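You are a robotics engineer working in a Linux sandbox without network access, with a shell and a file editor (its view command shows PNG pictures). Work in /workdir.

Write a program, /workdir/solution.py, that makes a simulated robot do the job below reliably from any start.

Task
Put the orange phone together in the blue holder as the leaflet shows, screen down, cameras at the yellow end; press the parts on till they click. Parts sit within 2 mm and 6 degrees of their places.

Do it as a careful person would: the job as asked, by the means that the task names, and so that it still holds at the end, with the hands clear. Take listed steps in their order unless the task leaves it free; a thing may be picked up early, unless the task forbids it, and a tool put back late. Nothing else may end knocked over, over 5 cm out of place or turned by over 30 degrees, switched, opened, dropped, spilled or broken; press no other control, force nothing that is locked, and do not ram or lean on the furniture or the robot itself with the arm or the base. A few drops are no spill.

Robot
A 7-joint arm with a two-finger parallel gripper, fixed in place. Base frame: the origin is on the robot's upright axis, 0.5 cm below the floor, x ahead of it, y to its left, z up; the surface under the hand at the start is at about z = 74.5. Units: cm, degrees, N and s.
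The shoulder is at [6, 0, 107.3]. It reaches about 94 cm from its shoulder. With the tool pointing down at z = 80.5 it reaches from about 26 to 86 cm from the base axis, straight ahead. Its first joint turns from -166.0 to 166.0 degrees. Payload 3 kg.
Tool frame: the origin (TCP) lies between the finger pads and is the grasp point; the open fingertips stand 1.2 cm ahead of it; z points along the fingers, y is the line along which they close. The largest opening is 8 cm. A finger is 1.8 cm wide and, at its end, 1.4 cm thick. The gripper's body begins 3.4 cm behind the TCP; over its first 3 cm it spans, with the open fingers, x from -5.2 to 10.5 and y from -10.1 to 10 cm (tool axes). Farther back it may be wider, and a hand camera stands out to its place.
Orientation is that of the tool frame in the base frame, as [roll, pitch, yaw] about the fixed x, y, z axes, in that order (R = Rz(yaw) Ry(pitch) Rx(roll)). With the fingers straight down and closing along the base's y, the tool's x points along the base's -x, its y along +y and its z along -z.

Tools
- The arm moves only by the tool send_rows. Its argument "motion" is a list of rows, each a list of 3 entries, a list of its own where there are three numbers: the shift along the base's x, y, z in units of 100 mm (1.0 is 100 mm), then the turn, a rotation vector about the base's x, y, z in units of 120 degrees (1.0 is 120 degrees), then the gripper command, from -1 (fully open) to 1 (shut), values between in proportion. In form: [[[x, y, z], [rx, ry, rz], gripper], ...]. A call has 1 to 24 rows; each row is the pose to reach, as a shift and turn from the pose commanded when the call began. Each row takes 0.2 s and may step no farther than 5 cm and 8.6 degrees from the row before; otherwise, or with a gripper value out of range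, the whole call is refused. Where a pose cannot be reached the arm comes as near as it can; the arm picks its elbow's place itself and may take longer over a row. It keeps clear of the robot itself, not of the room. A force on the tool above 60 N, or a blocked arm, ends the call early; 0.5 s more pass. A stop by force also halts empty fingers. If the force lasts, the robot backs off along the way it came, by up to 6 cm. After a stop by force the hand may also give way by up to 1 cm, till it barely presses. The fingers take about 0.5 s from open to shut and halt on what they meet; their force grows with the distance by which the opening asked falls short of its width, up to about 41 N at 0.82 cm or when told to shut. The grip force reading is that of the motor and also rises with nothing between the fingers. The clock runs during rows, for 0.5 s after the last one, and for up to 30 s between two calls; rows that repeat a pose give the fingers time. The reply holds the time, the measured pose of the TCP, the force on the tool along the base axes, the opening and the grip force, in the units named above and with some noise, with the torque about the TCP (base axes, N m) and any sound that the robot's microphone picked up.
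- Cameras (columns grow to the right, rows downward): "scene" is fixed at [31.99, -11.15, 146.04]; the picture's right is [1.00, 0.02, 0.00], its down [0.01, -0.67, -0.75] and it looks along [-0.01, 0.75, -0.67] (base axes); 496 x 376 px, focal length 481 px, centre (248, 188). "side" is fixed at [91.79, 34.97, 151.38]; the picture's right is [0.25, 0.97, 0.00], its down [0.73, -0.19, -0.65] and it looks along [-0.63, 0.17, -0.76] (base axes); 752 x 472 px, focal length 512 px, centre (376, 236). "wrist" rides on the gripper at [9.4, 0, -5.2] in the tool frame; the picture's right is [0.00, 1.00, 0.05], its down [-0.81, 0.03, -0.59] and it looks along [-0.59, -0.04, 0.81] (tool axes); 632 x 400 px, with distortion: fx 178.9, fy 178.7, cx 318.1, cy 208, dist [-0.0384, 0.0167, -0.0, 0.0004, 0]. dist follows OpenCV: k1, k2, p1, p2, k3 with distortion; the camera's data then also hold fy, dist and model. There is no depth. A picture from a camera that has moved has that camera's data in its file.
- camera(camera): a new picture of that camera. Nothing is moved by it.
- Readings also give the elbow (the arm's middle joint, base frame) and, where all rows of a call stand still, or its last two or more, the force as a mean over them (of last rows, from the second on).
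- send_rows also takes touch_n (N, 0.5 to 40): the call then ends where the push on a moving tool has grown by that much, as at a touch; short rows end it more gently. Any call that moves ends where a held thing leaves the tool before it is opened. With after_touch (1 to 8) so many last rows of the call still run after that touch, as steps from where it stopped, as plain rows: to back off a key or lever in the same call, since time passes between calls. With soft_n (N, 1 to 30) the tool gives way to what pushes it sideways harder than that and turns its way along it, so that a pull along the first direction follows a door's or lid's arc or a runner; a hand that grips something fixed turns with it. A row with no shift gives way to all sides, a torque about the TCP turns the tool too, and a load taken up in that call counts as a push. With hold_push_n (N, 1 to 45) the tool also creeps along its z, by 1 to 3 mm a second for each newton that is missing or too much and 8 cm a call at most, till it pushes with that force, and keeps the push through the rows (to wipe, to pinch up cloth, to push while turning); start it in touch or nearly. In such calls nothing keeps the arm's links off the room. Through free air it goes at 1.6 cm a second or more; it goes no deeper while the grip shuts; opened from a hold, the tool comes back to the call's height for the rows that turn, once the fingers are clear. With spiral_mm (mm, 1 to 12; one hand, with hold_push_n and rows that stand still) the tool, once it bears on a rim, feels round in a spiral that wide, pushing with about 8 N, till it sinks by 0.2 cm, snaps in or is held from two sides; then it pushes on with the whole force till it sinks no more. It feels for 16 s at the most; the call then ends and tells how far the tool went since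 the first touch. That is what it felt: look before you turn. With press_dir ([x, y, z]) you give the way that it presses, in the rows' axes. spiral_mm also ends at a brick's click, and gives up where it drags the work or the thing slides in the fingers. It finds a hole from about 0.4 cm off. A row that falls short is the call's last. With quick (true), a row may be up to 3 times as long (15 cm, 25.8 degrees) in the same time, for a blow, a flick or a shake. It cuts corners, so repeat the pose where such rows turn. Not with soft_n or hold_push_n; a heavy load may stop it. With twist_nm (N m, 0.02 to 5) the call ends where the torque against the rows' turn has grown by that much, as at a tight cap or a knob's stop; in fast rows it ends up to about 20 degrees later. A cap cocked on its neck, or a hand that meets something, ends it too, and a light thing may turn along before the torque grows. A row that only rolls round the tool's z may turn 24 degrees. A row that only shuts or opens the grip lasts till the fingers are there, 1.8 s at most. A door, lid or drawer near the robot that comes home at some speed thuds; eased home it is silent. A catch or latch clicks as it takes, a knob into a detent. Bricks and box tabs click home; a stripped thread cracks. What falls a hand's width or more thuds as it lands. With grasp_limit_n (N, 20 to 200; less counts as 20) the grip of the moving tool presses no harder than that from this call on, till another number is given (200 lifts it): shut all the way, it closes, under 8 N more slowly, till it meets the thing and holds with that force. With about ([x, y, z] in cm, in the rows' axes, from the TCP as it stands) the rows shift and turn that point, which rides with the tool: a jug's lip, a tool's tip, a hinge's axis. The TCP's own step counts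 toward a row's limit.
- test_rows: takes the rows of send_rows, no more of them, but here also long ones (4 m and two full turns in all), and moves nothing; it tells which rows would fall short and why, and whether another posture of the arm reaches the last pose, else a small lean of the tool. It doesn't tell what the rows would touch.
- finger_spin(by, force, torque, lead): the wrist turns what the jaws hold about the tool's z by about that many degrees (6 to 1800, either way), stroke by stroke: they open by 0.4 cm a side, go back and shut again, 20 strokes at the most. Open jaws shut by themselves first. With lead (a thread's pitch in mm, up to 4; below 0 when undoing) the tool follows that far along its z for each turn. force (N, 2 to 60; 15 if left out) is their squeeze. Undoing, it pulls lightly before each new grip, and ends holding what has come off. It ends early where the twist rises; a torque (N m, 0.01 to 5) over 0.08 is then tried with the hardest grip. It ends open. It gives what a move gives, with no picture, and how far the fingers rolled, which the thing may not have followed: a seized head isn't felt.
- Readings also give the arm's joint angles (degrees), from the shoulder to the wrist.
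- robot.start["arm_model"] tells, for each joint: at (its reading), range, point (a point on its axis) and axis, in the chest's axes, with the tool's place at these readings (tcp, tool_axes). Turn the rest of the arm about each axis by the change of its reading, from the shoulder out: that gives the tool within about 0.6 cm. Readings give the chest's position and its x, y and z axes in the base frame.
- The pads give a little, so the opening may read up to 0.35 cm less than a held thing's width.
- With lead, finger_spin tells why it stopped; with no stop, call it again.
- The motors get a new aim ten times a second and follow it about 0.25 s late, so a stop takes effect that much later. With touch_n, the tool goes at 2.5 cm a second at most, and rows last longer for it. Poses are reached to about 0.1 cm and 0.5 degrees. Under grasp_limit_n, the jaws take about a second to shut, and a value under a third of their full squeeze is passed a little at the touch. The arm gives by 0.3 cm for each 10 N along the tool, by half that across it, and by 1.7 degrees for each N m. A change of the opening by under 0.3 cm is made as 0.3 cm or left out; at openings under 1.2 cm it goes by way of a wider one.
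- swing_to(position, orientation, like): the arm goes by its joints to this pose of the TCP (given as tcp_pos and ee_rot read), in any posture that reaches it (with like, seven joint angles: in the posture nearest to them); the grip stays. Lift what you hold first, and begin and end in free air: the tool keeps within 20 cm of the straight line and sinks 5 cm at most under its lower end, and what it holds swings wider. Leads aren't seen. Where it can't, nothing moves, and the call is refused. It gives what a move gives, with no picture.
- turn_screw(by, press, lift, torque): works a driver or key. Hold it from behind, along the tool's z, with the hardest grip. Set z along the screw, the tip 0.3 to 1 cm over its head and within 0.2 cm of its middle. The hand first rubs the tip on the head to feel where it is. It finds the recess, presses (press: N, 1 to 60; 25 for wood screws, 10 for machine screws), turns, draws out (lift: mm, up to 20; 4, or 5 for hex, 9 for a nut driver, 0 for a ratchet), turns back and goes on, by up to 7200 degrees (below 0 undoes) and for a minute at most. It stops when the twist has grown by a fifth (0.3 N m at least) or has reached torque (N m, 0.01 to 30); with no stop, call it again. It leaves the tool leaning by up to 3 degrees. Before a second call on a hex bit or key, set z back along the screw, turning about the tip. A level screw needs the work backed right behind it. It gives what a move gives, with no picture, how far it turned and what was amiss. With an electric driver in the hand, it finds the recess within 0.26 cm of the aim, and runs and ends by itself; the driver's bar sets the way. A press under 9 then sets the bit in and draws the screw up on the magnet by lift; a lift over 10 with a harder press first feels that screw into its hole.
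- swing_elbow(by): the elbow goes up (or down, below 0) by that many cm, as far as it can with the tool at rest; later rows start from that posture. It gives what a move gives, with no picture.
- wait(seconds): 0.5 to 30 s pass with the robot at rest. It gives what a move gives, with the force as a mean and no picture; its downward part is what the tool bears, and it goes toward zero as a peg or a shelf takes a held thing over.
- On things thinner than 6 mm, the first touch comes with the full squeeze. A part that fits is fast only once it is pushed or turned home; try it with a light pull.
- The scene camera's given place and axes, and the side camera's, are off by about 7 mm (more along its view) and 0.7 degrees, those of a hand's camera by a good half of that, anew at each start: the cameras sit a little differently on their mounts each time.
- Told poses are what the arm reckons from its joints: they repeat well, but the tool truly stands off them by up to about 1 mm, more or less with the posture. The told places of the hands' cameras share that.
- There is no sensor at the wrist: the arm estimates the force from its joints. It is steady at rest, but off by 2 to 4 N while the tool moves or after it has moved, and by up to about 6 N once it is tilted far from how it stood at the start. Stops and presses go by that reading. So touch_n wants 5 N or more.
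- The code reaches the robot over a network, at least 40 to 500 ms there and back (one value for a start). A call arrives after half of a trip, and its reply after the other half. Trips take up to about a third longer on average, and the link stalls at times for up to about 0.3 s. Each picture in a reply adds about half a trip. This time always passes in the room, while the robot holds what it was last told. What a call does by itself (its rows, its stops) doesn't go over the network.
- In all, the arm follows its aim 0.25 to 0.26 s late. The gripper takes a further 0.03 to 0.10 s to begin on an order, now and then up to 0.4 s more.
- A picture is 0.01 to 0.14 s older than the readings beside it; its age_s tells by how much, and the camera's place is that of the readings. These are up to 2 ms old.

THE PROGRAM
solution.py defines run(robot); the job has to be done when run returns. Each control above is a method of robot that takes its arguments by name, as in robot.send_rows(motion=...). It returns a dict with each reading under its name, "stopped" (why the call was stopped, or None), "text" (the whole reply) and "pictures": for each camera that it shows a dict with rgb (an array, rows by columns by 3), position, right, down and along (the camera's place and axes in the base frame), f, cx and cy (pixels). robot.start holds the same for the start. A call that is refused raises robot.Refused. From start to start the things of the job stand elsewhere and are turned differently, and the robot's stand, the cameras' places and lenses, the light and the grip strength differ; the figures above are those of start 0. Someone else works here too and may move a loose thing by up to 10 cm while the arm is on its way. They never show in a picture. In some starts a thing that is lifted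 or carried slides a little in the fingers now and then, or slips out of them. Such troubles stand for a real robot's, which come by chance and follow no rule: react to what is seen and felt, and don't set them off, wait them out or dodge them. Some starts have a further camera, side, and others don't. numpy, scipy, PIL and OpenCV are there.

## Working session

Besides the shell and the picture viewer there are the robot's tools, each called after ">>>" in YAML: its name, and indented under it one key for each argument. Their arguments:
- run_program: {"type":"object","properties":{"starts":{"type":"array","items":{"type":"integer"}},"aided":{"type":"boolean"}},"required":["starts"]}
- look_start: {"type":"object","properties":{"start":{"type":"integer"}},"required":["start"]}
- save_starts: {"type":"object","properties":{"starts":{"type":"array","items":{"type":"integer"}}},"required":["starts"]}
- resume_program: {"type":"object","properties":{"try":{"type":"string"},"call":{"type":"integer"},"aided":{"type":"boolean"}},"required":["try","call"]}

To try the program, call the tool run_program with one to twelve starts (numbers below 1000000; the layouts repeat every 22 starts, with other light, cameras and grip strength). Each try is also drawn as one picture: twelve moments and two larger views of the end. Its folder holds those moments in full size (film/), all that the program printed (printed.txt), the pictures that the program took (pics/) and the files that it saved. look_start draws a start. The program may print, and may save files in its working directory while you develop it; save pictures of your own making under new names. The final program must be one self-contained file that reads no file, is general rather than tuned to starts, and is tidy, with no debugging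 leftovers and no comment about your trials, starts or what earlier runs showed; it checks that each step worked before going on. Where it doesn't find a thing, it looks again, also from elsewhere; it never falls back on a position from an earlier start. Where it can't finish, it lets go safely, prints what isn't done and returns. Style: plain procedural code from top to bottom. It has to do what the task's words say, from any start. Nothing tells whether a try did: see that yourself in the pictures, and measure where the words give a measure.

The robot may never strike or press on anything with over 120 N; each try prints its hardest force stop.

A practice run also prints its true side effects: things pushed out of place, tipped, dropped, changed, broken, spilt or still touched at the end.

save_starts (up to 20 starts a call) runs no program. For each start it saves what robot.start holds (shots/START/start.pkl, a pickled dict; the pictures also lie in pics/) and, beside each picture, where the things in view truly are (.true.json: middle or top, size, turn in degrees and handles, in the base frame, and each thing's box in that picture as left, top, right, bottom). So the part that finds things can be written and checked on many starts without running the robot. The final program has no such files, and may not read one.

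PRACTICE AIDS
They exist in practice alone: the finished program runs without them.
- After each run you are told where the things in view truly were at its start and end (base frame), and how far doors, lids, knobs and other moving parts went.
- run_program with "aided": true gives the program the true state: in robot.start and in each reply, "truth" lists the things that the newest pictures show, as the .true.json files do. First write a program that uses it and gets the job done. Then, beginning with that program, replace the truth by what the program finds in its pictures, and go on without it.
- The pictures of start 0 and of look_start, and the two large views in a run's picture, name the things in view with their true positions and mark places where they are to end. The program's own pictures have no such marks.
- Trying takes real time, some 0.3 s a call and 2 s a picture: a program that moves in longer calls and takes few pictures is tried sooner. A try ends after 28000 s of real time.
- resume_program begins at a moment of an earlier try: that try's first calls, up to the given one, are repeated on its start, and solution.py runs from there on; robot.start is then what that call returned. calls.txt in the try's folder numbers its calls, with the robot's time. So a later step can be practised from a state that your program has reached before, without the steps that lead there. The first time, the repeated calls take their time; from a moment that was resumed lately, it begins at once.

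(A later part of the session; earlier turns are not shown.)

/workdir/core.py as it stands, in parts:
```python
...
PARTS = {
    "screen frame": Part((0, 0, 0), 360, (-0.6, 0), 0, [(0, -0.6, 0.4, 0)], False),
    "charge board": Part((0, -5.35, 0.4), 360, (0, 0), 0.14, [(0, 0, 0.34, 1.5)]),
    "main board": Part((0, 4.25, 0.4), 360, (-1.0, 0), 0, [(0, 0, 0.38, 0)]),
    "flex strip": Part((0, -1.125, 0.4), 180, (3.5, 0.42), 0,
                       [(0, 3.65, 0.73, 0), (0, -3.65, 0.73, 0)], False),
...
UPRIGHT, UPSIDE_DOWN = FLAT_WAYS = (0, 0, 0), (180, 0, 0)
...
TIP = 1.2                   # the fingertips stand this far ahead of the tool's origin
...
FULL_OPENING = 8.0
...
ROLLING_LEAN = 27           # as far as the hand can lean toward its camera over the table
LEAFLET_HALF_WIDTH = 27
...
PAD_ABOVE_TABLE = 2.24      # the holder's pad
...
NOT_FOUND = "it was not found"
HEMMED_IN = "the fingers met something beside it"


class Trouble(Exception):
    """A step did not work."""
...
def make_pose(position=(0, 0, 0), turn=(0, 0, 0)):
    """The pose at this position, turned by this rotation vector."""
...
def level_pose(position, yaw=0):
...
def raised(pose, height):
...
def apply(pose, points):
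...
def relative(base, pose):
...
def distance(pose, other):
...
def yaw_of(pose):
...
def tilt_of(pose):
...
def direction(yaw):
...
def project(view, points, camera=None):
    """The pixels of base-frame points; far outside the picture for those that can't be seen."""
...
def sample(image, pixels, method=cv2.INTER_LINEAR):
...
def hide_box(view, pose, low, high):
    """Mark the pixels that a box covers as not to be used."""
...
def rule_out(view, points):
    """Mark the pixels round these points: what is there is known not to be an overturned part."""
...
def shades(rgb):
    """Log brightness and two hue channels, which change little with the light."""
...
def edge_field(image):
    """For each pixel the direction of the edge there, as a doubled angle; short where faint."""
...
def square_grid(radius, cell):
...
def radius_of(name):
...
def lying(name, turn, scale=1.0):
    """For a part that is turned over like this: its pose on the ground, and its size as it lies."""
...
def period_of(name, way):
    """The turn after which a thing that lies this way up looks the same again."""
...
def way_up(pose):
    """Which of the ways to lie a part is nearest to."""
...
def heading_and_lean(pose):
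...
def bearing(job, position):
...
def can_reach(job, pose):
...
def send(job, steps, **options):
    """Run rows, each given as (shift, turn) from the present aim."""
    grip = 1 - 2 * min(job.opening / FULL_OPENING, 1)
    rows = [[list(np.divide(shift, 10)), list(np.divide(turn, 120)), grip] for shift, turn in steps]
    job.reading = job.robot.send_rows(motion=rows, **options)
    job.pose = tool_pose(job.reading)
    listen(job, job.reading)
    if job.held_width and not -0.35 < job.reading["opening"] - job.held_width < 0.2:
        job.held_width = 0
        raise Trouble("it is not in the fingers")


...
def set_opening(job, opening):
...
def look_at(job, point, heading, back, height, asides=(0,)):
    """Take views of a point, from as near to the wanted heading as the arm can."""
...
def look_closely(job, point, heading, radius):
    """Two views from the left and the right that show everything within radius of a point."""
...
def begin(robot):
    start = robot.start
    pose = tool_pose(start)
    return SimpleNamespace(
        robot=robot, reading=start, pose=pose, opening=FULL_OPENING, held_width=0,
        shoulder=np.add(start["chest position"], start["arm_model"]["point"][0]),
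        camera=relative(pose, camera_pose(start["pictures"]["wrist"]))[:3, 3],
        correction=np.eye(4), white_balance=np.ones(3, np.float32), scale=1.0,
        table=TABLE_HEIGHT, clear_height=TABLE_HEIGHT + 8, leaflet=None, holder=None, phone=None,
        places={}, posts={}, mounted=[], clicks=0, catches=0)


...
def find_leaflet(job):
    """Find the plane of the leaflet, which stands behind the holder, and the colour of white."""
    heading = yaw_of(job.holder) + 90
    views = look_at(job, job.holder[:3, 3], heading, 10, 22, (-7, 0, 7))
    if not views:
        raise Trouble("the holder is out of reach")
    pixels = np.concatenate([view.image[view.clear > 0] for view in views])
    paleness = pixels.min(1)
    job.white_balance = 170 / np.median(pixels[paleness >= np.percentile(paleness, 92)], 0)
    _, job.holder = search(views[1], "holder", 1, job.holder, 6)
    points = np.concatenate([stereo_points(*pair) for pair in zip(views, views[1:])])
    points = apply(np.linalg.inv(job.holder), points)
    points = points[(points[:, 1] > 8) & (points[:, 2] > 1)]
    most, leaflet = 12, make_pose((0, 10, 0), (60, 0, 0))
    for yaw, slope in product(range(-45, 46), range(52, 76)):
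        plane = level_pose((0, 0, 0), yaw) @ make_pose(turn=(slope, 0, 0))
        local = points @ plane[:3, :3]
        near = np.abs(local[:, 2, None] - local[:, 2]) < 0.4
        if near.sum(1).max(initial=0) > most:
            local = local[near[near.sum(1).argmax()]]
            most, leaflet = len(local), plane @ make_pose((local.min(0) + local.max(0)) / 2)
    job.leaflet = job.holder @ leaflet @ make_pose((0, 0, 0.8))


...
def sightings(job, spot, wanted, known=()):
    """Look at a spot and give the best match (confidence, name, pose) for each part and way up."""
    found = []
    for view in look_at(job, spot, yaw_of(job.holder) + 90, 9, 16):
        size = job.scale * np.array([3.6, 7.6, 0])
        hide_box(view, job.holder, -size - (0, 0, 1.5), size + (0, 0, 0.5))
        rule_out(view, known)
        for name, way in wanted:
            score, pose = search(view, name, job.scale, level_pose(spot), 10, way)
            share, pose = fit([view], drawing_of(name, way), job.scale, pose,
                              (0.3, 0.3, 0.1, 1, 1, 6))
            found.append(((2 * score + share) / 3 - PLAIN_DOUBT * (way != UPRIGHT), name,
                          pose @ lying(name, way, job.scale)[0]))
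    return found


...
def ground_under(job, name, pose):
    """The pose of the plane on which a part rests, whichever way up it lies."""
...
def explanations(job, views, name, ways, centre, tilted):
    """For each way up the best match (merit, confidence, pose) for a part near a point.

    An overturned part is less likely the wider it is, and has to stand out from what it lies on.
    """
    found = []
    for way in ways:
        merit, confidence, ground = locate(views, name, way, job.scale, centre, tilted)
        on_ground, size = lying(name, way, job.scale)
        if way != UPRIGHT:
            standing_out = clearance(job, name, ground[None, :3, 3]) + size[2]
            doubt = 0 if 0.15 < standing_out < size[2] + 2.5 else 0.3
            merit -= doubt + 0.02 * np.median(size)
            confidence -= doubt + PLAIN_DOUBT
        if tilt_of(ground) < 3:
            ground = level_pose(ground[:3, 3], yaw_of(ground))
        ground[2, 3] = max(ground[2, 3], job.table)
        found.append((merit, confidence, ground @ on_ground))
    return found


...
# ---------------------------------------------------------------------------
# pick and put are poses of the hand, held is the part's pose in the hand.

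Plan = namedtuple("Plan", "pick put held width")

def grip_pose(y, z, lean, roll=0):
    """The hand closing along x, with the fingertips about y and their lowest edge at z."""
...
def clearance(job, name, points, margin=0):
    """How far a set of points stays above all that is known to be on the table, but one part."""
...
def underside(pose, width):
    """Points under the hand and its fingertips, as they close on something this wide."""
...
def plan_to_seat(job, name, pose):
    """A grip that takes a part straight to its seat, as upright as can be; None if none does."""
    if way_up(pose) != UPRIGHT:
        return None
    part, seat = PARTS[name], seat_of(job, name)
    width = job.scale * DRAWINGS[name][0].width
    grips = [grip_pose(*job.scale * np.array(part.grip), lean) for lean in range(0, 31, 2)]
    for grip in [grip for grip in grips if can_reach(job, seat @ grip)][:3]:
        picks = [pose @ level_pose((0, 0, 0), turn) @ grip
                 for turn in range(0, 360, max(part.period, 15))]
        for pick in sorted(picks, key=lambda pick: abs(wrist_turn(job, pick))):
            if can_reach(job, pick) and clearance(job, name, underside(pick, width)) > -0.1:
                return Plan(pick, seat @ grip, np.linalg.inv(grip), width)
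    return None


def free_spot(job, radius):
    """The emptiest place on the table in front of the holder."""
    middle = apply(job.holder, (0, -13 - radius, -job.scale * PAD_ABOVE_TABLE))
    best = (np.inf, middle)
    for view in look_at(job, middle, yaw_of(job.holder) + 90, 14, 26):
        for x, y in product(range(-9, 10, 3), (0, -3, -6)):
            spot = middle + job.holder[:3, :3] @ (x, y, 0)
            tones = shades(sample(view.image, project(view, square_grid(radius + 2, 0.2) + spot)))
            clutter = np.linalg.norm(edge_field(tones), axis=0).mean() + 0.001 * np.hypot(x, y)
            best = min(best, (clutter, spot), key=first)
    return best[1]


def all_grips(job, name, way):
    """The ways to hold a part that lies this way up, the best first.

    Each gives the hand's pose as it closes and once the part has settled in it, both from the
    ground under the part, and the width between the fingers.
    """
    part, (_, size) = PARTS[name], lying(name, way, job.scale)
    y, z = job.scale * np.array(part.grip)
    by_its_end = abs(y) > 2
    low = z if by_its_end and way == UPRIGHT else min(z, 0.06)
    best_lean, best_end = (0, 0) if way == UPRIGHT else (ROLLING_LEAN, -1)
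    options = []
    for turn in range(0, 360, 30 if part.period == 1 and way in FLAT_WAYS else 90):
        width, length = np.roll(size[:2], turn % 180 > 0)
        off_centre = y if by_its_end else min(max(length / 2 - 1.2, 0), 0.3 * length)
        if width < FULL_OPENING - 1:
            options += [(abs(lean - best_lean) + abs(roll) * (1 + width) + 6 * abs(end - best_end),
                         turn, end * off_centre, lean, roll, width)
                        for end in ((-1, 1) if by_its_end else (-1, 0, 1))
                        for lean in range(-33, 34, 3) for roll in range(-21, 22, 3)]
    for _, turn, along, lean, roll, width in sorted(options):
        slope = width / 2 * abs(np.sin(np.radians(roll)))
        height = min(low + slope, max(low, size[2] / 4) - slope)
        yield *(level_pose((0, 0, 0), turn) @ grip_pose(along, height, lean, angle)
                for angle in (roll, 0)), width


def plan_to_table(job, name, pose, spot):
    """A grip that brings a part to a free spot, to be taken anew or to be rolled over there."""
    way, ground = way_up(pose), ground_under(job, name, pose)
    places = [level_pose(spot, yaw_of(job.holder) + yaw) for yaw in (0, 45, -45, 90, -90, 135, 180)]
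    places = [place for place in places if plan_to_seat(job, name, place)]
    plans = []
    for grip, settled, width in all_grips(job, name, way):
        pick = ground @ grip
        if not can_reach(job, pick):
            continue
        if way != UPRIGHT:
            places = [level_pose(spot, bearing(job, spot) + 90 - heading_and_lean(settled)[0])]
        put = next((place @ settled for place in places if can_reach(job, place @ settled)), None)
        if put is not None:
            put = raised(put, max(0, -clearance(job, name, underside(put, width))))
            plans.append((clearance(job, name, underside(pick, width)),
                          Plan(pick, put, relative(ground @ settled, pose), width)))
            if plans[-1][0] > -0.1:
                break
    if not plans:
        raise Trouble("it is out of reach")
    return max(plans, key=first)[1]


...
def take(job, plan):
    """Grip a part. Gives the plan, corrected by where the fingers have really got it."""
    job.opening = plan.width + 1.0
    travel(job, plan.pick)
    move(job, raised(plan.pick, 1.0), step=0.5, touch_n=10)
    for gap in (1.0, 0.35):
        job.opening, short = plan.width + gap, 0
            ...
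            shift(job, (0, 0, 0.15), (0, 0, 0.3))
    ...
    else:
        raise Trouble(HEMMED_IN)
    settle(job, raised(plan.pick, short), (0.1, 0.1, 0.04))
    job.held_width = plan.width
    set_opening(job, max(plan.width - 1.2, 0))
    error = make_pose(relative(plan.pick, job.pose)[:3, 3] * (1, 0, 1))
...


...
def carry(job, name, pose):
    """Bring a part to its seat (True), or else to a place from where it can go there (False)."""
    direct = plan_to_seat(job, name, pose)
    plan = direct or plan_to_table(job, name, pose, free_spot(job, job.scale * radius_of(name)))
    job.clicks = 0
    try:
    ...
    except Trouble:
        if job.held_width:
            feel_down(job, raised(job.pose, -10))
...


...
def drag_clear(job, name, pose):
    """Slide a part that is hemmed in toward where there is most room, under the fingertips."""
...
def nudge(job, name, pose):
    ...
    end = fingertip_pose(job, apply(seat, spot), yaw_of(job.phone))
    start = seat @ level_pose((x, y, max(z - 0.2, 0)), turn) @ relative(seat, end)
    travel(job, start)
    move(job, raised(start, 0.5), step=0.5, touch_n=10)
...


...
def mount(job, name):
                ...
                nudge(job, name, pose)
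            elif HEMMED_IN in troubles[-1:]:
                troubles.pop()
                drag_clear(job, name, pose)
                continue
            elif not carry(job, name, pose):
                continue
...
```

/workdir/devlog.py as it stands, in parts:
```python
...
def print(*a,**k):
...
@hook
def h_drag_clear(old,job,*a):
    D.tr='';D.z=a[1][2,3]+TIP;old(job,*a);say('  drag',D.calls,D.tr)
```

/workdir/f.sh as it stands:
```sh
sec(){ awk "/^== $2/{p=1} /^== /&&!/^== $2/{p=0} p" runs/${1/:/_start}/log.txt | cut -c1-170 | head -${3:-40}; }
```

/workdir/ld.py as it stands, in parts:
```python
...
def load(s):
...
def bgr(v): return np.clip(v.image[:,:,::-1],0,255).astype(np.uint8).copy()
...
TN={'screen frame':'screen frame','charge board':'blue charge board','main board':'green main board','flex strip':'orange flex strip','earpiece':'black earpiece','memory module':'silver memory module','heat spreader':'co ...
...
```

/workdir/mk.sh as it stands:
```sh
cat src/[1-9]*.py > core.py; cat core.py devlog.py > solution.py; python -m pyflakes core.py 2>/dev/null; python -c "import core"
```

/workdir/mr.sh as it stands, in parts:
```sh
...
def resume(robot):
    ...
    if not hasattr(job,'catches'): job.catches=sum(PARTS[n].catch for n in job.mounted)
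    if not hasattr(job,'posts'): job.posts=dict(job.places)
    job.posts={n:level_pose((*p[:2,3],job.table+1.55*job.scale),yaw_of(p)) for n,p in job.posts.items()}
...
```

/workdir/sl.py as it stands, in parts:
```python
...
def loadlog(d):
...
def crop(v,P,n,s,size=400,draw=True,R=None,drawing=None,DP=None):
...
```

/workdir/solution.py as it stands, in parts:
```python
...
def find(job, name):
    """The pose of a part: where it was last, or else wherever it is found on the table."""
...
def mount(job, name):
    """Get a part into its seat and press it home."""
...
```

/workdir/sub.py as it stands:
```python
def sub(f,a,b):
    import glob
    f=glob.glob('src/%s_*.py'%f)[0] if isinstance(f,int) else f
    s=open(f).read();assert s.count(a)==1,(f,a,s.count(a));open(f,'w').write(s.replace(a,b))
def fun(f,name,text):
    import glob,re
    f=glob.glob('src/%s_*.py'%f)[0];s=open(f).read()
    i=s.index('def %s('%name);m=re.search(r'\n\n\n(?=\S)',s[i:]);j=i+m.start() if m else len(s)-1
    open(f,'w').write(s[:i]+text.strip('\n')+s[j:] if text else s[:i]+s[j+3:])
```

```bash
cd /workdir && cat runs/033*/log.txt | grep -v "gf\|phone\|hand" | cut -c1-170 | head -30
```

```text
  loc 0  U1.31/0.79 D0.79/0.69 x0.37/0.28 y0.37/0.28 (68.02 38.27 74.40) -43.4 tilt 0   T[68.0, 38.2] -43/0 z[74.3, 75.0]
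  loc 1  U1.21/0.78 D0.83/0.73 x0.44/0.35 y0.44/0.35 (68.03 38.26 74.42) -41.2 tilt 0   T[68.0, 38.2] -43/0 z[74.3, 75.0]
  drag 417  -0/0:49.9 -1/-1:14.1 0/1:6.2 3/-2:5.1 -1/-1:47.4
  loc 2  U1.20/0.79 D0.83/0.73 x0.38/0.28 y0.38/0.28 (68.35 38.37 74.48) -41.2 tilt 0   T[68.4, 38.3] -43/0 z[74.3, 75.0]
  drag 426  -2/-2:49.2 -2/-0:14.0 -1/-0:5.4 0/-0:2.6 -2/-1:48.9
  loc 3  U1.22/0.79 D0.74/0.64 x0.09/-0.01 y0.09/-0.01 (68.39 38.36 74.38) -42.1 tilt 0   T[68.3, 38.3] -43/0 z[74.3, 75.0]
  drag 435  -1/0:49.8 -1/-1:14.1 -1/-1:6.4 2/-1:4.5 -1/0:49.2
  loc 4  U1.20/0.78 D0.82/0.73 x0.07/-0.02 y0.07/-0.02 (68.70 38.41 74.46) -44.5 tilt 0   T[68.7, 38.4] -44/0 z[74.3, 75.0]
cpu 5.066051557
```

```bash
cd /workdir && cat > p.py <<'EOF'
from sub import *
fun(7,'drag_clear','')
sub(7,'''            elif HEMMED_IN in troubles[-1:]:
                troubles.pop()
                drag_clear(job, name, pose)
                continue
''','')
sub(2,'HEMMED_IN = "the fingers met something beside it"\n','')
sub(7,'''        raise Trouble(HEMMED_IN)
''','''        job.blocked.append(plan.pick)
        raise Trouble("the fingers met something beside it")
''')
sub(6,"mounted=[], ","mounted=[], blocked=[], ")
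sub(7,'''# pick and put are poses of the hand, held is the part's pose in the hand.

Plan = namedtuple("Plan", "pick put held width")''','''# pick and put are poses of the hand, held is the part's pose in the hand. It takes up a width
# between the fingers, or as little as least if it was gripped askew and turns as they close.

Plan = namedtuple("Plan", "pick put held width least")''')
sub(7,"np.linalg.inv(grip), width)","np.linalg.inv(grip), width, width)")
sub(7,'''    job.held_width = plan.width
    set_opening(job, max(plan.width - 1.2, 0))''','''    job.holding = plan
    set_opening(job, max(plan.least - 1.2, 0))''')
sub(5,'''    if job.held_width and not -0.35 < job.reading["opening"] - job.held_width < 0.2:
        job.held_width = 0
''','''    held = job.holding
    if held and not held.least - 0.35 < job.reading["opening"] < held.width + 0.2:
        job.holding = None
''')
sub(6,"held_width=0","holding=None")
sub(7,"    job.held_width = 0\n","    job.holding = None\n")
sub(7,"if job.held_width:","if job.holding:")
fun(7,'free_spot','''
def clutter(views, points):
    """How full of edges the views are at a grid of points."""
    tones = [shades(sample(view.image, project(view, points))) for view in views]
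    return sum(np.linalg.norm(edge_field(image), axis=0).mean() for image in tones)


def free_spot(job, radius):
    """The emptiest place on the table in front of the holder."""
    middle = apply(job.holder, (0, -13 - radius, -job.scale * PAD_ABOVE_TABLE))
    views = look_at(job, middle, yaw_of(job.holder) + 90, 14, 26)
    shifts = [job.holder[:3, :3] @ (x, y, 0) for x, y in product(range(-9, 10, 3), (0, -3, -6))]
    area = middle + square_grid(radius + 2, 0.2)
    return middle + min(shifts, key=lambda by: clutter(views, area + by) + np.linalg.norm(by) / 1000)
''')
fun(7,'all_grips','''
def grip_places(job, name, way, hemmed_in):
    """Where the fingers can close on a part that lies this way up.

    Each is a turn, a distance from its middle, a height, and its width before and in the grip.
    """
    part, (_, size) = PARTS[name], lying(name, way, job.scale)
    y, z = job.scale * np.array(part.grip)
    if abs(y) > 2:
        return [(turn, along, z if way == UPRIGHT else 0.06, size[0], size[0])
                for turn in (0, 180) for along in (-y, y)]
    circular, askew = period_of(name, way) == 1, hemmed_in and max(size) < 4
    places = []
    for turn in range(0, 360, 15 if circular or askew else 90):
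        width, length = size[:2] if circular else np.abs([direction(turn), direction(turn + 90)]) @ size
        off_centre = 0.4 if askew else np.clip(length / 2 - 1.2, 0, 0.3 * length)
        if width < FULL_OPENING - 1:
            places += [(turn, along, min(z, 0.06), width, min(size[:2]) if askew else width)
                       for along in {-off_centre, 0, off_centre}]
    return places


def best_leaning(job, name, pose, spot, turn, along, low, width, least):
    """The plan for one place of the fingers in which the hand leans best, and how far it is off."""
    way, ground = way_up(pose), ground_under(job, name, pose)
    side, (_, size) = level_pose((0, 0, 0), turn), lying(name, way, job.scale)
    yaws = [bearing(job, spot) - turn] if way != UPRIGHT else [
        yaw_of(job.holder) + yaw for yaw in (0, 45, -45, 90, -90, 135, 180)]
    for cost, lean, roll in sorted(
            (abs(lean - ROLLING_LEAN * (way != UPRIGHT)) + abs(roll) * (1 + width), lean, roll)
            for lean in range(-33, 34, 3) for roll in range(-21, 22, 3)):
        slope = width / 2 * abs(np.sin(np.radians(roll)))
        height = min(low + slope, max(low, size[2] / 4) - slope)
        pick = ground @ side @ grip_pose(along, height, lean, roll)
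        for yaw in yaws if can_reach(job, pick) else []:
            place, settled = level_pose(spot, yaw), side @ grip_pose(along, height, lean)
            put = place @ settled
            if can_reach(job, put) and (way != UPRIGHT or plan_to_seat(job, name, place)):
                put = raised(put, max(0, -clearance(job, name, underside(put, width))))
                return Plan(pick, put, relative(ground @ settled, pose), width, least), cost
    return None, np.inf
''')
fun(7,'plan_to_table','''
def plan_to_table(job, name, pose):
    """A grip that brings a part to a free spot, to be taken anew or to be rolled over there.

    If the fingers have met something beside it, they now go where the pictures show room.
    """
    blocked = [pick for pick in job.blocked if distance(pick, pose) < radius_of(name) + 2]
    place = pose[:3, 3]
    views = look_closely(job, place, bearing(job, place), radius_of(name)) if blocked else []
    spot, plans = free_spot(job, job.scale * radius_of(name)), []
    for turn, along, *rest in grip_places(job, name, way_up(pose), blocked):
        plan, cost = best_leaning(job, name, pose, spot, turn, along, *rest)
        if plan:
            cost += 6 * abs(np.sign(along) + (way_up(pose) != UPRIGHT)) + 10 * (plan.width - plan.least)
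            cost += 300 * max(0, -0.1 - clearance(job, name, underside(plan.pick, plan.width)))
            cost += 100 * sum(abs(pick[:3, 1] @ plan.pick[:3, 1]) > 0.95
                              and distance(pick, plan.pick) < 1.2 for pick in blocked)
            for side in (-1, 1):
                tip = square_grid(1, 0.1) + (0, side * (plan.width / 2 + 1.3), TIP)
                cost += 500 * clutter(views, apply(plan.pick, tip))
            plans.append((cost, plan))
    if not plans:
        raise Trouble("it is out of reach")
    return min(plans, key=first)[1]
''')
sub(7,'''    blocked = [pick for pick in job.blocked if distance(pick, pose) < radius_of(name) + 2]
    place = pose[:3, 3]
''','''    blocked, place = job.blocked, pose[:3, 3]
''')
sub(7,'''    direct = plan_to_seat(job, name, pose)
    plan = direct or plan_to_table(job, name, pose, free_spot(job, job.scale * radius_of(name)))
''','''    direct = None if job.blocked else plan_to_seat(job, name, pose)
    plan = direct or plan_to_table(job, name, pose)
''')
sub(7,"    job.holding = plan\n","    job.holding, job.blocked = plan, []\n")
s=open('devlog.py').read()
s=s[:s.index('@hook\ndef h_drag_clear')]
open('devlog.py','w').write(s)
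EOF
python p.py; sed -i "s/^    if not hasattr(job,'posts')/    job.holding=None;job.blocked=getattr(job,'blocked',[])\n&/" mr.sh; sh mk.sh; cat > t17.py <<'EOF'
from ld import *
import time,glob,core
core.look_at=lambda *a:[]
for f in sorted(glob.glob('runs/030_*/states.pkl')):
    S=pickle.load(open(f,'rb'));o=f[9:16]
    for n in PARTS:
        j=SimpleNamespace(**pickle.loads(S[n][1]),blocked=[])
        if n not in j.places or plan_to_seat(j,n,j.places[n]): continue
        t=time.time()
        try: p=plan_to_table(j,n,j.places[n]);g=relative(j.places[n],p.pick);o+=' |%s l%.0f y%.1f t%.0f %.1fs'%(n[:4],tilt_of(g),g[1,3],heading_and_lean(g)[0]-90,time.time()-t)
        except Trouble: o+=' |%s FAIL'%n
    print(o)
EOF
python t17.py
```

```text
start27
start30 |large camera FAIL |back l16 y3.6 t-0 0.1s
start33 |main l15 y0.0 t90 0.1s |batt l0 y0.0 t90 0.1s
start38
start39
start40 |char l0 y0.0 t90 0.1s
start43 |back l0 y4.2 t-0 0.0s
start45
```

```bash
cd /workdir && . ./f.sh; grep -h survey runs/030_start30/log.txt | grep -o "'large camera': '[^']*'"; sec 030:30 large 60 | awk 'NR<8||NR>44' | cut -c1-150; sh mr.sh 030:43 403 0; cat >> solution.py <<'EOF'
    n="small camera"
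    p=find(job,n);job.places[n]=p;a=plan_to_seat(job,n,p).pick
    job.blocked=[a,a@level_pose((0,0,0),90)]
    mount(job,n)
EOF
```

```text
'large camera': '(42.03 79.56 76.18) 21.1'
== large camera call 325 t 505.0
  phone 45 0.3 -0.1 0.08 share 0.58
  loc 46  U0.30/0.35 D0.31/0.22 x0.57/0.42 y0.57/0.42 U~0.20/0.38 D~0.51/0.46 (41.16 78.70 76.31) 38.9 tilt 90   T[55.7, 39.0] -59/0 z[76.4, 76.9]
  sight 47 0.42 (42.4 80.0) 0.45 (40.5 80.4) 0.53 (47.1 83.5) 0.53 (47.1 83.5)
  loc 48  U0.07/0.22 D0.28/0.18 x0.45/0.35 y0.45/0.35 U~-0.05/0.23 D~0.54/0.49 (44.82 84.24 77.02) 24.6 tilt 166   T[55.7, 39.0] -59/0 z[76.4, 76.9]
  loc 49  U0.06/0.28 D0.49/0.39 x0.66/0.42 y0.66/0.42 U~0.25/0.33 D~0.19/0.14 (42.71 84.57 77.25) -103.2 tilt 90   T[55.7, 39.0] -59/0 z[76.4, 76.9]
  sight 50 0.43 (42.7 80.4) 0.57 (35.6 62.1) 0.53 (39.2 80.8) 0.53 (39.2 80.8)
  sight 88 0.66 (56.3 39.6) 0.45 (46.7 45.8) 0.59 (46.6 44.4) 0.59 (46.6 44.4)
  loc 89  U0.04/0.19 D0.59/0.50 x0.58/0.49 y0.58/0.49 U~0.32/0.42 D~0.60/0.56 (46.66 45.47 76.45) 31.4 tilt 166   T[55.7, 39.0] -59/0 z[76.4, 76.9]
  loc 90  U0.18/0.16 D0.55/0.46 x0.50/0.40 y0.50/0.40 U~0.16/0.34 D~0.17/0.12 (46.66 45.46 76.34) 30.4 tilt 180   T[55.7, 39.0] -59/0 z[76.4, 76.9]
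  sight 91 0.55 (50.6 36.0) 0.46 (51.5 36.9) 0.45 (51.9 31.9) 0.45 (51.9 31.9)
  loc 92  U0.97/0.65 D0.32/0.22 x0.49/0.40 y0.49/0.40 U~1.05/0.73 D~0.26/0.21 (55.59 39.08 76.39) 30.2 tilt 10   T[55.7, 39.0] -59/0 z[76.4, 76.9]
  loc 93  U1.06/0.73 D0.31/0.22 x0.48/0.38 y0.48/0.38 U~1.12/0.80 D~0.25/0.20 (55.61 39.11 76.37) 30.3 tilt 7   T[55.7, 39.0] -59/0 z[76.4, 76.9]
  take 503 off -0.2 -0.9 -0.3 open 1.08/1.22 lean 7 wrist -8
  hand 94  | 0.41 y-0.3 r0.3 | 0.35 y-0.0 r1.0 (41.71 63.18 78.55) -46.7  T[41.9, 63.1] -46/7 z[78.5, 79.2]
  letgo 514 -0.3 0.3 1.0 [-1.0, -2.2, 1.5]
   gf [(1.59, 0.1), (1.59, 0.0)]
  touch 518 1.2 lean 0
    ! 520 ['heard: snap'] (41.77 63.15 79.12) -136.6
  push 521  8/0:0.7 14/0:-0.5 -1/-1:0.4 | xy 0.3 0.1runs/030_start43 call 403
```

>>> resume_program:
  try: "030_start43"
  call: 403
  aided: true

```text
start 43: the program ran to its end; ended at 700 s after 94 calls; force stops 0; side effects: the hand isn't clear of ph card; picture: runs/034_start43/film.png
truly, at the start (base frame, cm): screen frame middle [40.6, 56.5, 76.4], turned -43.0 degrees; orange flex strip middle [61.0, 28.7, 76.4], turned -60.0 degrees; green main board middle [62.0, 37.6, 76.2], turned 127.0 degrees; blue charge board middle [53.3, 32.0, 76.3], turned -83.0 degrees; black earpiece middle [68.9, 26.9, 76.3], turned 123.0 degrees; silver memory module middle [64.5, 10.2, 76.2], turned 39.0 degrees; copper heat spreader middle [74.7, 16.3, 76.2], turned 97.0 degrees; large black camera middle [70.0, 13.5, 76.3], turned -78.0 degrees; small gold camera middle [66.7, 18.6, 76.3], turned -60.0 degrees; round vibration motor middle [64.2, 23.8, 76.3], turned -69.0 degrees; white loudspeaker middle [58.9, 20.5, 76.3], turned -90.0 degrees; yellow-edged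 battery middle [44.5, 67.5, 76.3], turned -85.0 degrees; charging coil middle [35.4, 64.0, 76.2], turned -61.0 degrees; orange back shell middle [35.6, 75.5, 76.3], turned 109.0 degrees; lens cover middle [61.1, 15.5, 76.3], turned -44.0 degrees; round fingerprint reader middle [72.0, 21.6, 76.2], turned 137.0 degrees
truly, at the end (base frame, cm): screen frame middle [57.5, 47.9, 77.0], turned -56.0 degrees; orange flex strip middle [56.5, 47.3, 77.4], turned -56.0 degrees; green main board middle [61.1, 50.3, 77.2], turned -56.0 degrees; blue charge board middle [52.9, 44.8, 77.3], turned -56.0 degrees; black earpiece middle [63.1, 49.6, 77.5], turned 124.0 degrees; silver memory module middle [61.5, 48.9, 77.5], turned 123.0 degrees; copper heat spreader middle [60.1, 51.0, 77.4], turned 123.0 degrees; large black camera middle [61.2, 52.5, 77.6], turned -56.0 degrees; small gold camera middle [62.1, 51.2, 77.6], turned -56.0 degrees; round vibration motor middle [64.2, 23.8, 76.3], turned -69.0 degrees; white loudspeaker middle [58.9, 20.5, 76.3], turned -90.0 degrees; yellow-edged battery middle [44.5, 67.5, 76.3], turned -85.0 degrees; charging coil middle [35.4, 64.0, 76.2], turned -61.0 degrees; orange back shell middle [35.6, 75.5, 76.3], turned 109.0 degrees; lens cover middle [61.1, 15.5, 76.3], turned -44.0 degrees; round fingerprint reader middle [72.0, 21.6, 76.2], turned 137.0 degrees
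small camera: it is not in the fingers
```

```bash
cd /workdir && cat runs/034*/log.txt | grep -v "gf\|phone\|hand" | cut -c1-170 | head -30
```

```text
  loc 0  U1.29/0.79 D0.76/0.66 x0.37/0.28 y0.37/0.28 (68.00 38.27 74.43) -43.5 tilt 0   T[68.0, 38.2] -43/0 z[74.3, 75.0]
  loc 1  U1.21/0.77 D0.83/0.73 x0.46/0.36 y0.46/0.36 (68.01 38.24 74.44) -41.5 tilt 0   T[68.0, 38.2] -43/0 z[74.3, 75.0]
== small camera call 412 t 587.8
  loc 3  U1.19/0.76 D0.83/0.73 x0.40/0.30 y0.39/0.30 (68.06 38.23 74.43) -41.3 tilt 0   T[68.0, 38.2] -43/0 z[74.3, 75.0]
  take 432 off -0.2 0.2 0.1 open 1.03/1.55 lean 15 wrist 167
  letgo 436 0.5 -0.2 0.6 [-1.3, -0.6, 0.0]
  loc 5  U0.99/0.67 D0.83/0.74 x0.32/0.23 y0.32/0.23 U~1.01/0.69 D~0.84/0.74 (45.60 40.27 74.54) 2.0 tilt 0   T[45.6, 40.2] -89/0 z[74.3, 75.0]
  take 452 off -0.8 -0.7 1.3 open 0.88/1.14 lean 0 wrist -43
  letgo 453 -0.4 -196.9 -17.0 [0.0, -0.1, -1.4]
  ** 455 small camera: it is not in the fingers
  loc 7  U1.10/0.76 D0.70/0.60 x0.50/0.40 y0.50/0.40 (45.64 40.37 74.51) 2.0 tilt 0   T[45.6, 40.3] -87/0 z[74.3, 75.0]
  take 472 off 0.3 -0.3 -0.3 open 1.02/1.14 lean 0 wrist -43
  letgo 478 0.0 0.3 4.6 [0.5, -2.1, 1.5]
  seat small camera: 1.07/0.69 0.3 0.0 1.0 -3.3 T 0.7 -0.5 0.0 0
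    ! 487 ['heard: snap'] (62.39 50.91 79.15) -146.0
  touch 487 0.0 lean 0
  push 496  13/-1:-0.2 20/-2:-0.3 27/0:-0.4 34/0:-0.6 40/-1:-0.6 44/0:-0.7 47/1:-0.7 50/-1:-0.7 6/-2:-0.1 | xy 0.4 0.2
cpu 5.73831602
```

```bash
cd /workdir && cat > t18.py <<'EOF'
from sl import *
ims=[];lab=[]
for n in ('large camera','small camera'):
  for s in (27,30,33,38,39,40,43,45):
    L=loadlog('030:%d'%s);l=[l for l in L if l['tag']=='l '+n]
    if s==30 and n[0]=='l': f=l[0]
    l=l[-1]
    for v in views(l): ims.append(crop(v,l['pose'],n,l['scale'],157,R=1.0,draw=False));lab.append(str(s))
a=np.vstack([np.hstack(ims[i:i+8]) for i in range(0,32,8)])
b=np.hstack([bgr(v) for v in views(f)])[:,:a.shape[1]]
cv2.imwrite('v/a.png',np.vstack([a,b]))
EOF
python t18.py
```

```text
(no output)
```

View /workdir/v/a.png

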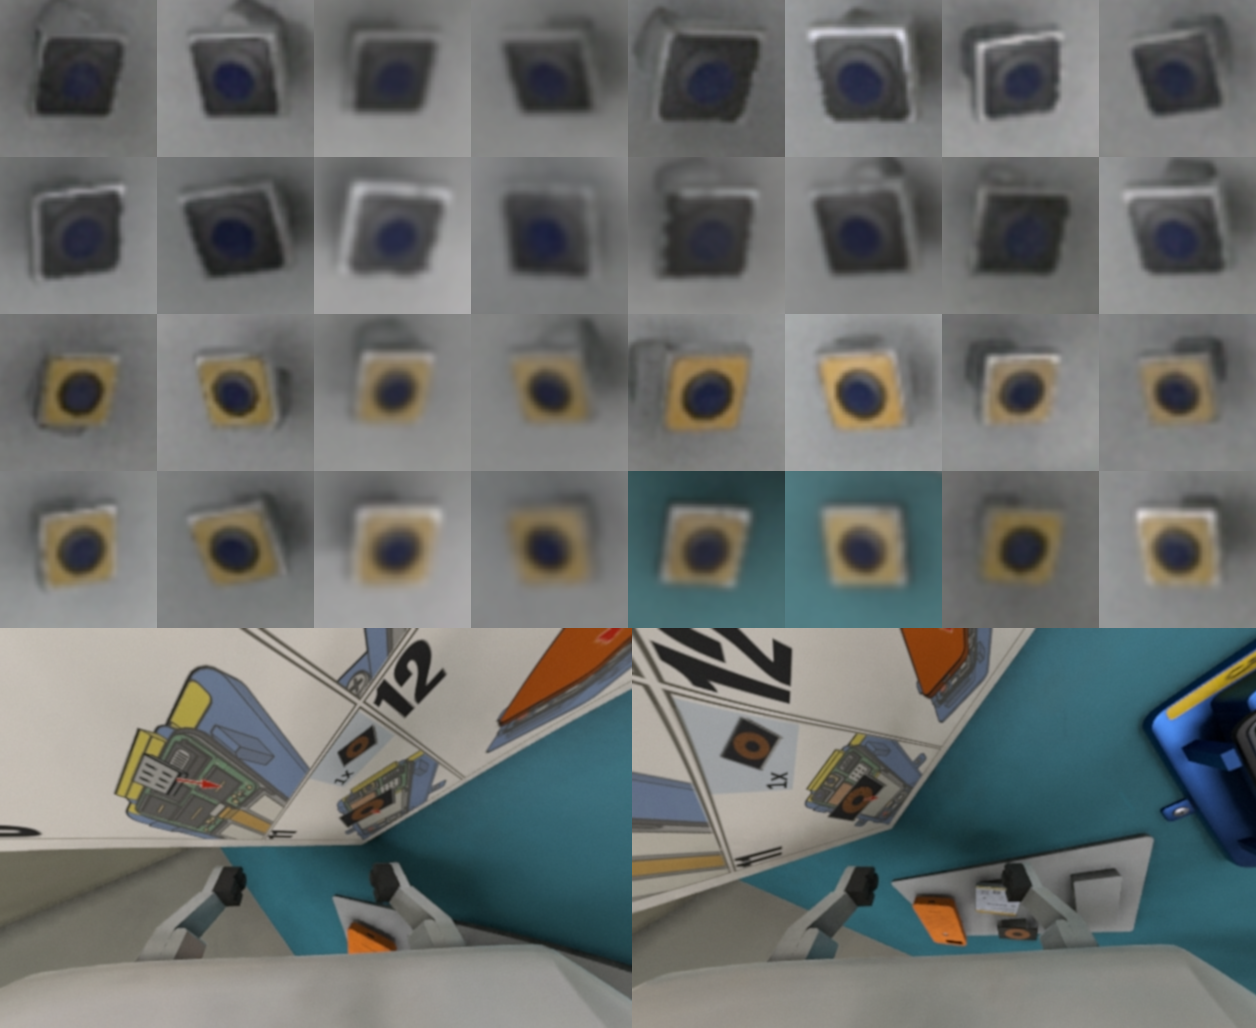

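```bash
cd /workdir && cat > p.py <<'EOF'
from sub import *
sub(6,'''    job.leaflet = job.holder @ leaflet @ make_pose((0, 0, 0.8))
''','''    foot = -(leaflet[2, 3] + PAD_ABOVE_TABLE) / leaflet[2, 1]
    job.leaflet = job.holder @ leaflet @ make_pose((0, foot, 0.8))
''')
sub(6,'''        rule_out(view, known)
''','''        hide_box(view, job.leaflet, (-LEAFLET_HALF_WIDTH, 1, -1), (LEAFLET_HALF_WIDTH, 10, -1))
        rule_out(view, known)
''')
sub(7,'''        if tilt_of(ground) < 3:
            ground = level_pose(ground[:3, 3], yaw_of(ground))
        ground[2, 3] = max(ground[2, 3], job.table)
''','''        if tilt_of(ground) < 3:
            ground = level_pose(ground[:3, 3], yaw_of(ground))
        if ground[2, 3] < job.table + 0.27 * (not tilted):
            ground[2, 3] = job.table
''')
sub(7,'''    start = seat @ level_pose((x, y, max(z - 0.2, 0)), turn) @ relative(seat, end)
''','''    turn -= np.clip(turn, -1.2 / radius_of(name), 1.2 / radius_of(name))
    start = seat @ level_pose((x, y, max(z - 0.2, 0)), turn) @ relative(seat, end)
''')
EOF
python p.py; sh mk.sh; cat > t19.py <<'EOF'
# survey offline with the leaflet masked: margin between the true sighting and the best false one
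from sl import *
import core
from multiprocessing import Pool
cv2.setNumThreads(1)
def one(d):
    L=pickle.load(open(d+'/log.pkl','rb'));S=pickle.load(open(d+'/states.pkl','rb'))
    j=SimpleNamespace(**pickle.loads(S['screen frame'][1]))
    j.leaflet=j.leaflet@make_pose((0,(j.table-j.leaflet[2,3])/j.leaflet[2,1],0))
    F=[];T={}
    for l in L[:23]: T.update(l['truth'])
    for l in L[:23]:
        if l['tag'][0]!='s': continue
        core.look_at=lambda *a:views(l)
        F+=core.sightings(j,l['spot'],[(n,UPRIGHT) for n in PARTS])
    o=d[5:]+' gap %.1f'%min(apply(np.linalg.inv(j.leaflet),T[TN[n]]['centre'])[2] for n in PARTS if TN[n] in T)
    for n in PARTS:
        if TN[n] not in T: continue
        c=T[TN[n]]['centre'];C=np.array([T[TN[m]]['centre'] for m in PARTS if TN[m] in T])
        a=max([q for q,m,P in F if m==n and np.linalg.norm(P[:3,3]-c)<1.5],default=0)
        b=max([q for q,m,P in F if m==n and np.linalg.norm(P[:3,3]-C,axis=1).min()>1.5],default=0)
        if a-b<.1: o+=' %s %.2f/%.2f'%(n[:9],a,b)
    return o
if __name__=='__main__': print('\n'.join(Pool(2).map(one,[f[:-8] for a in sys.argv[1:] for f in sorted(glob.glob('runs/%s_*/log.pkl'%a))])))
EOF
OMP_NUM_THREADS=1 python t19.py 030
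```

```text
030_start27 gap 10.9 heat spre 0.88/0.80 small cam 0.73/0.63 vibration 0.87/0.83
030_start30 gap 7.8 heat spre 0.87/0.80 loudspeak 0.71/0.61
030_start33 gap 8.2
030_start38 gap 8.0
030_start39 gap 12.2
030_start40 gap 8.0
030_start43 gap 11.2
030_start45 gap 9.1 heat spre 0.85/0.79
```

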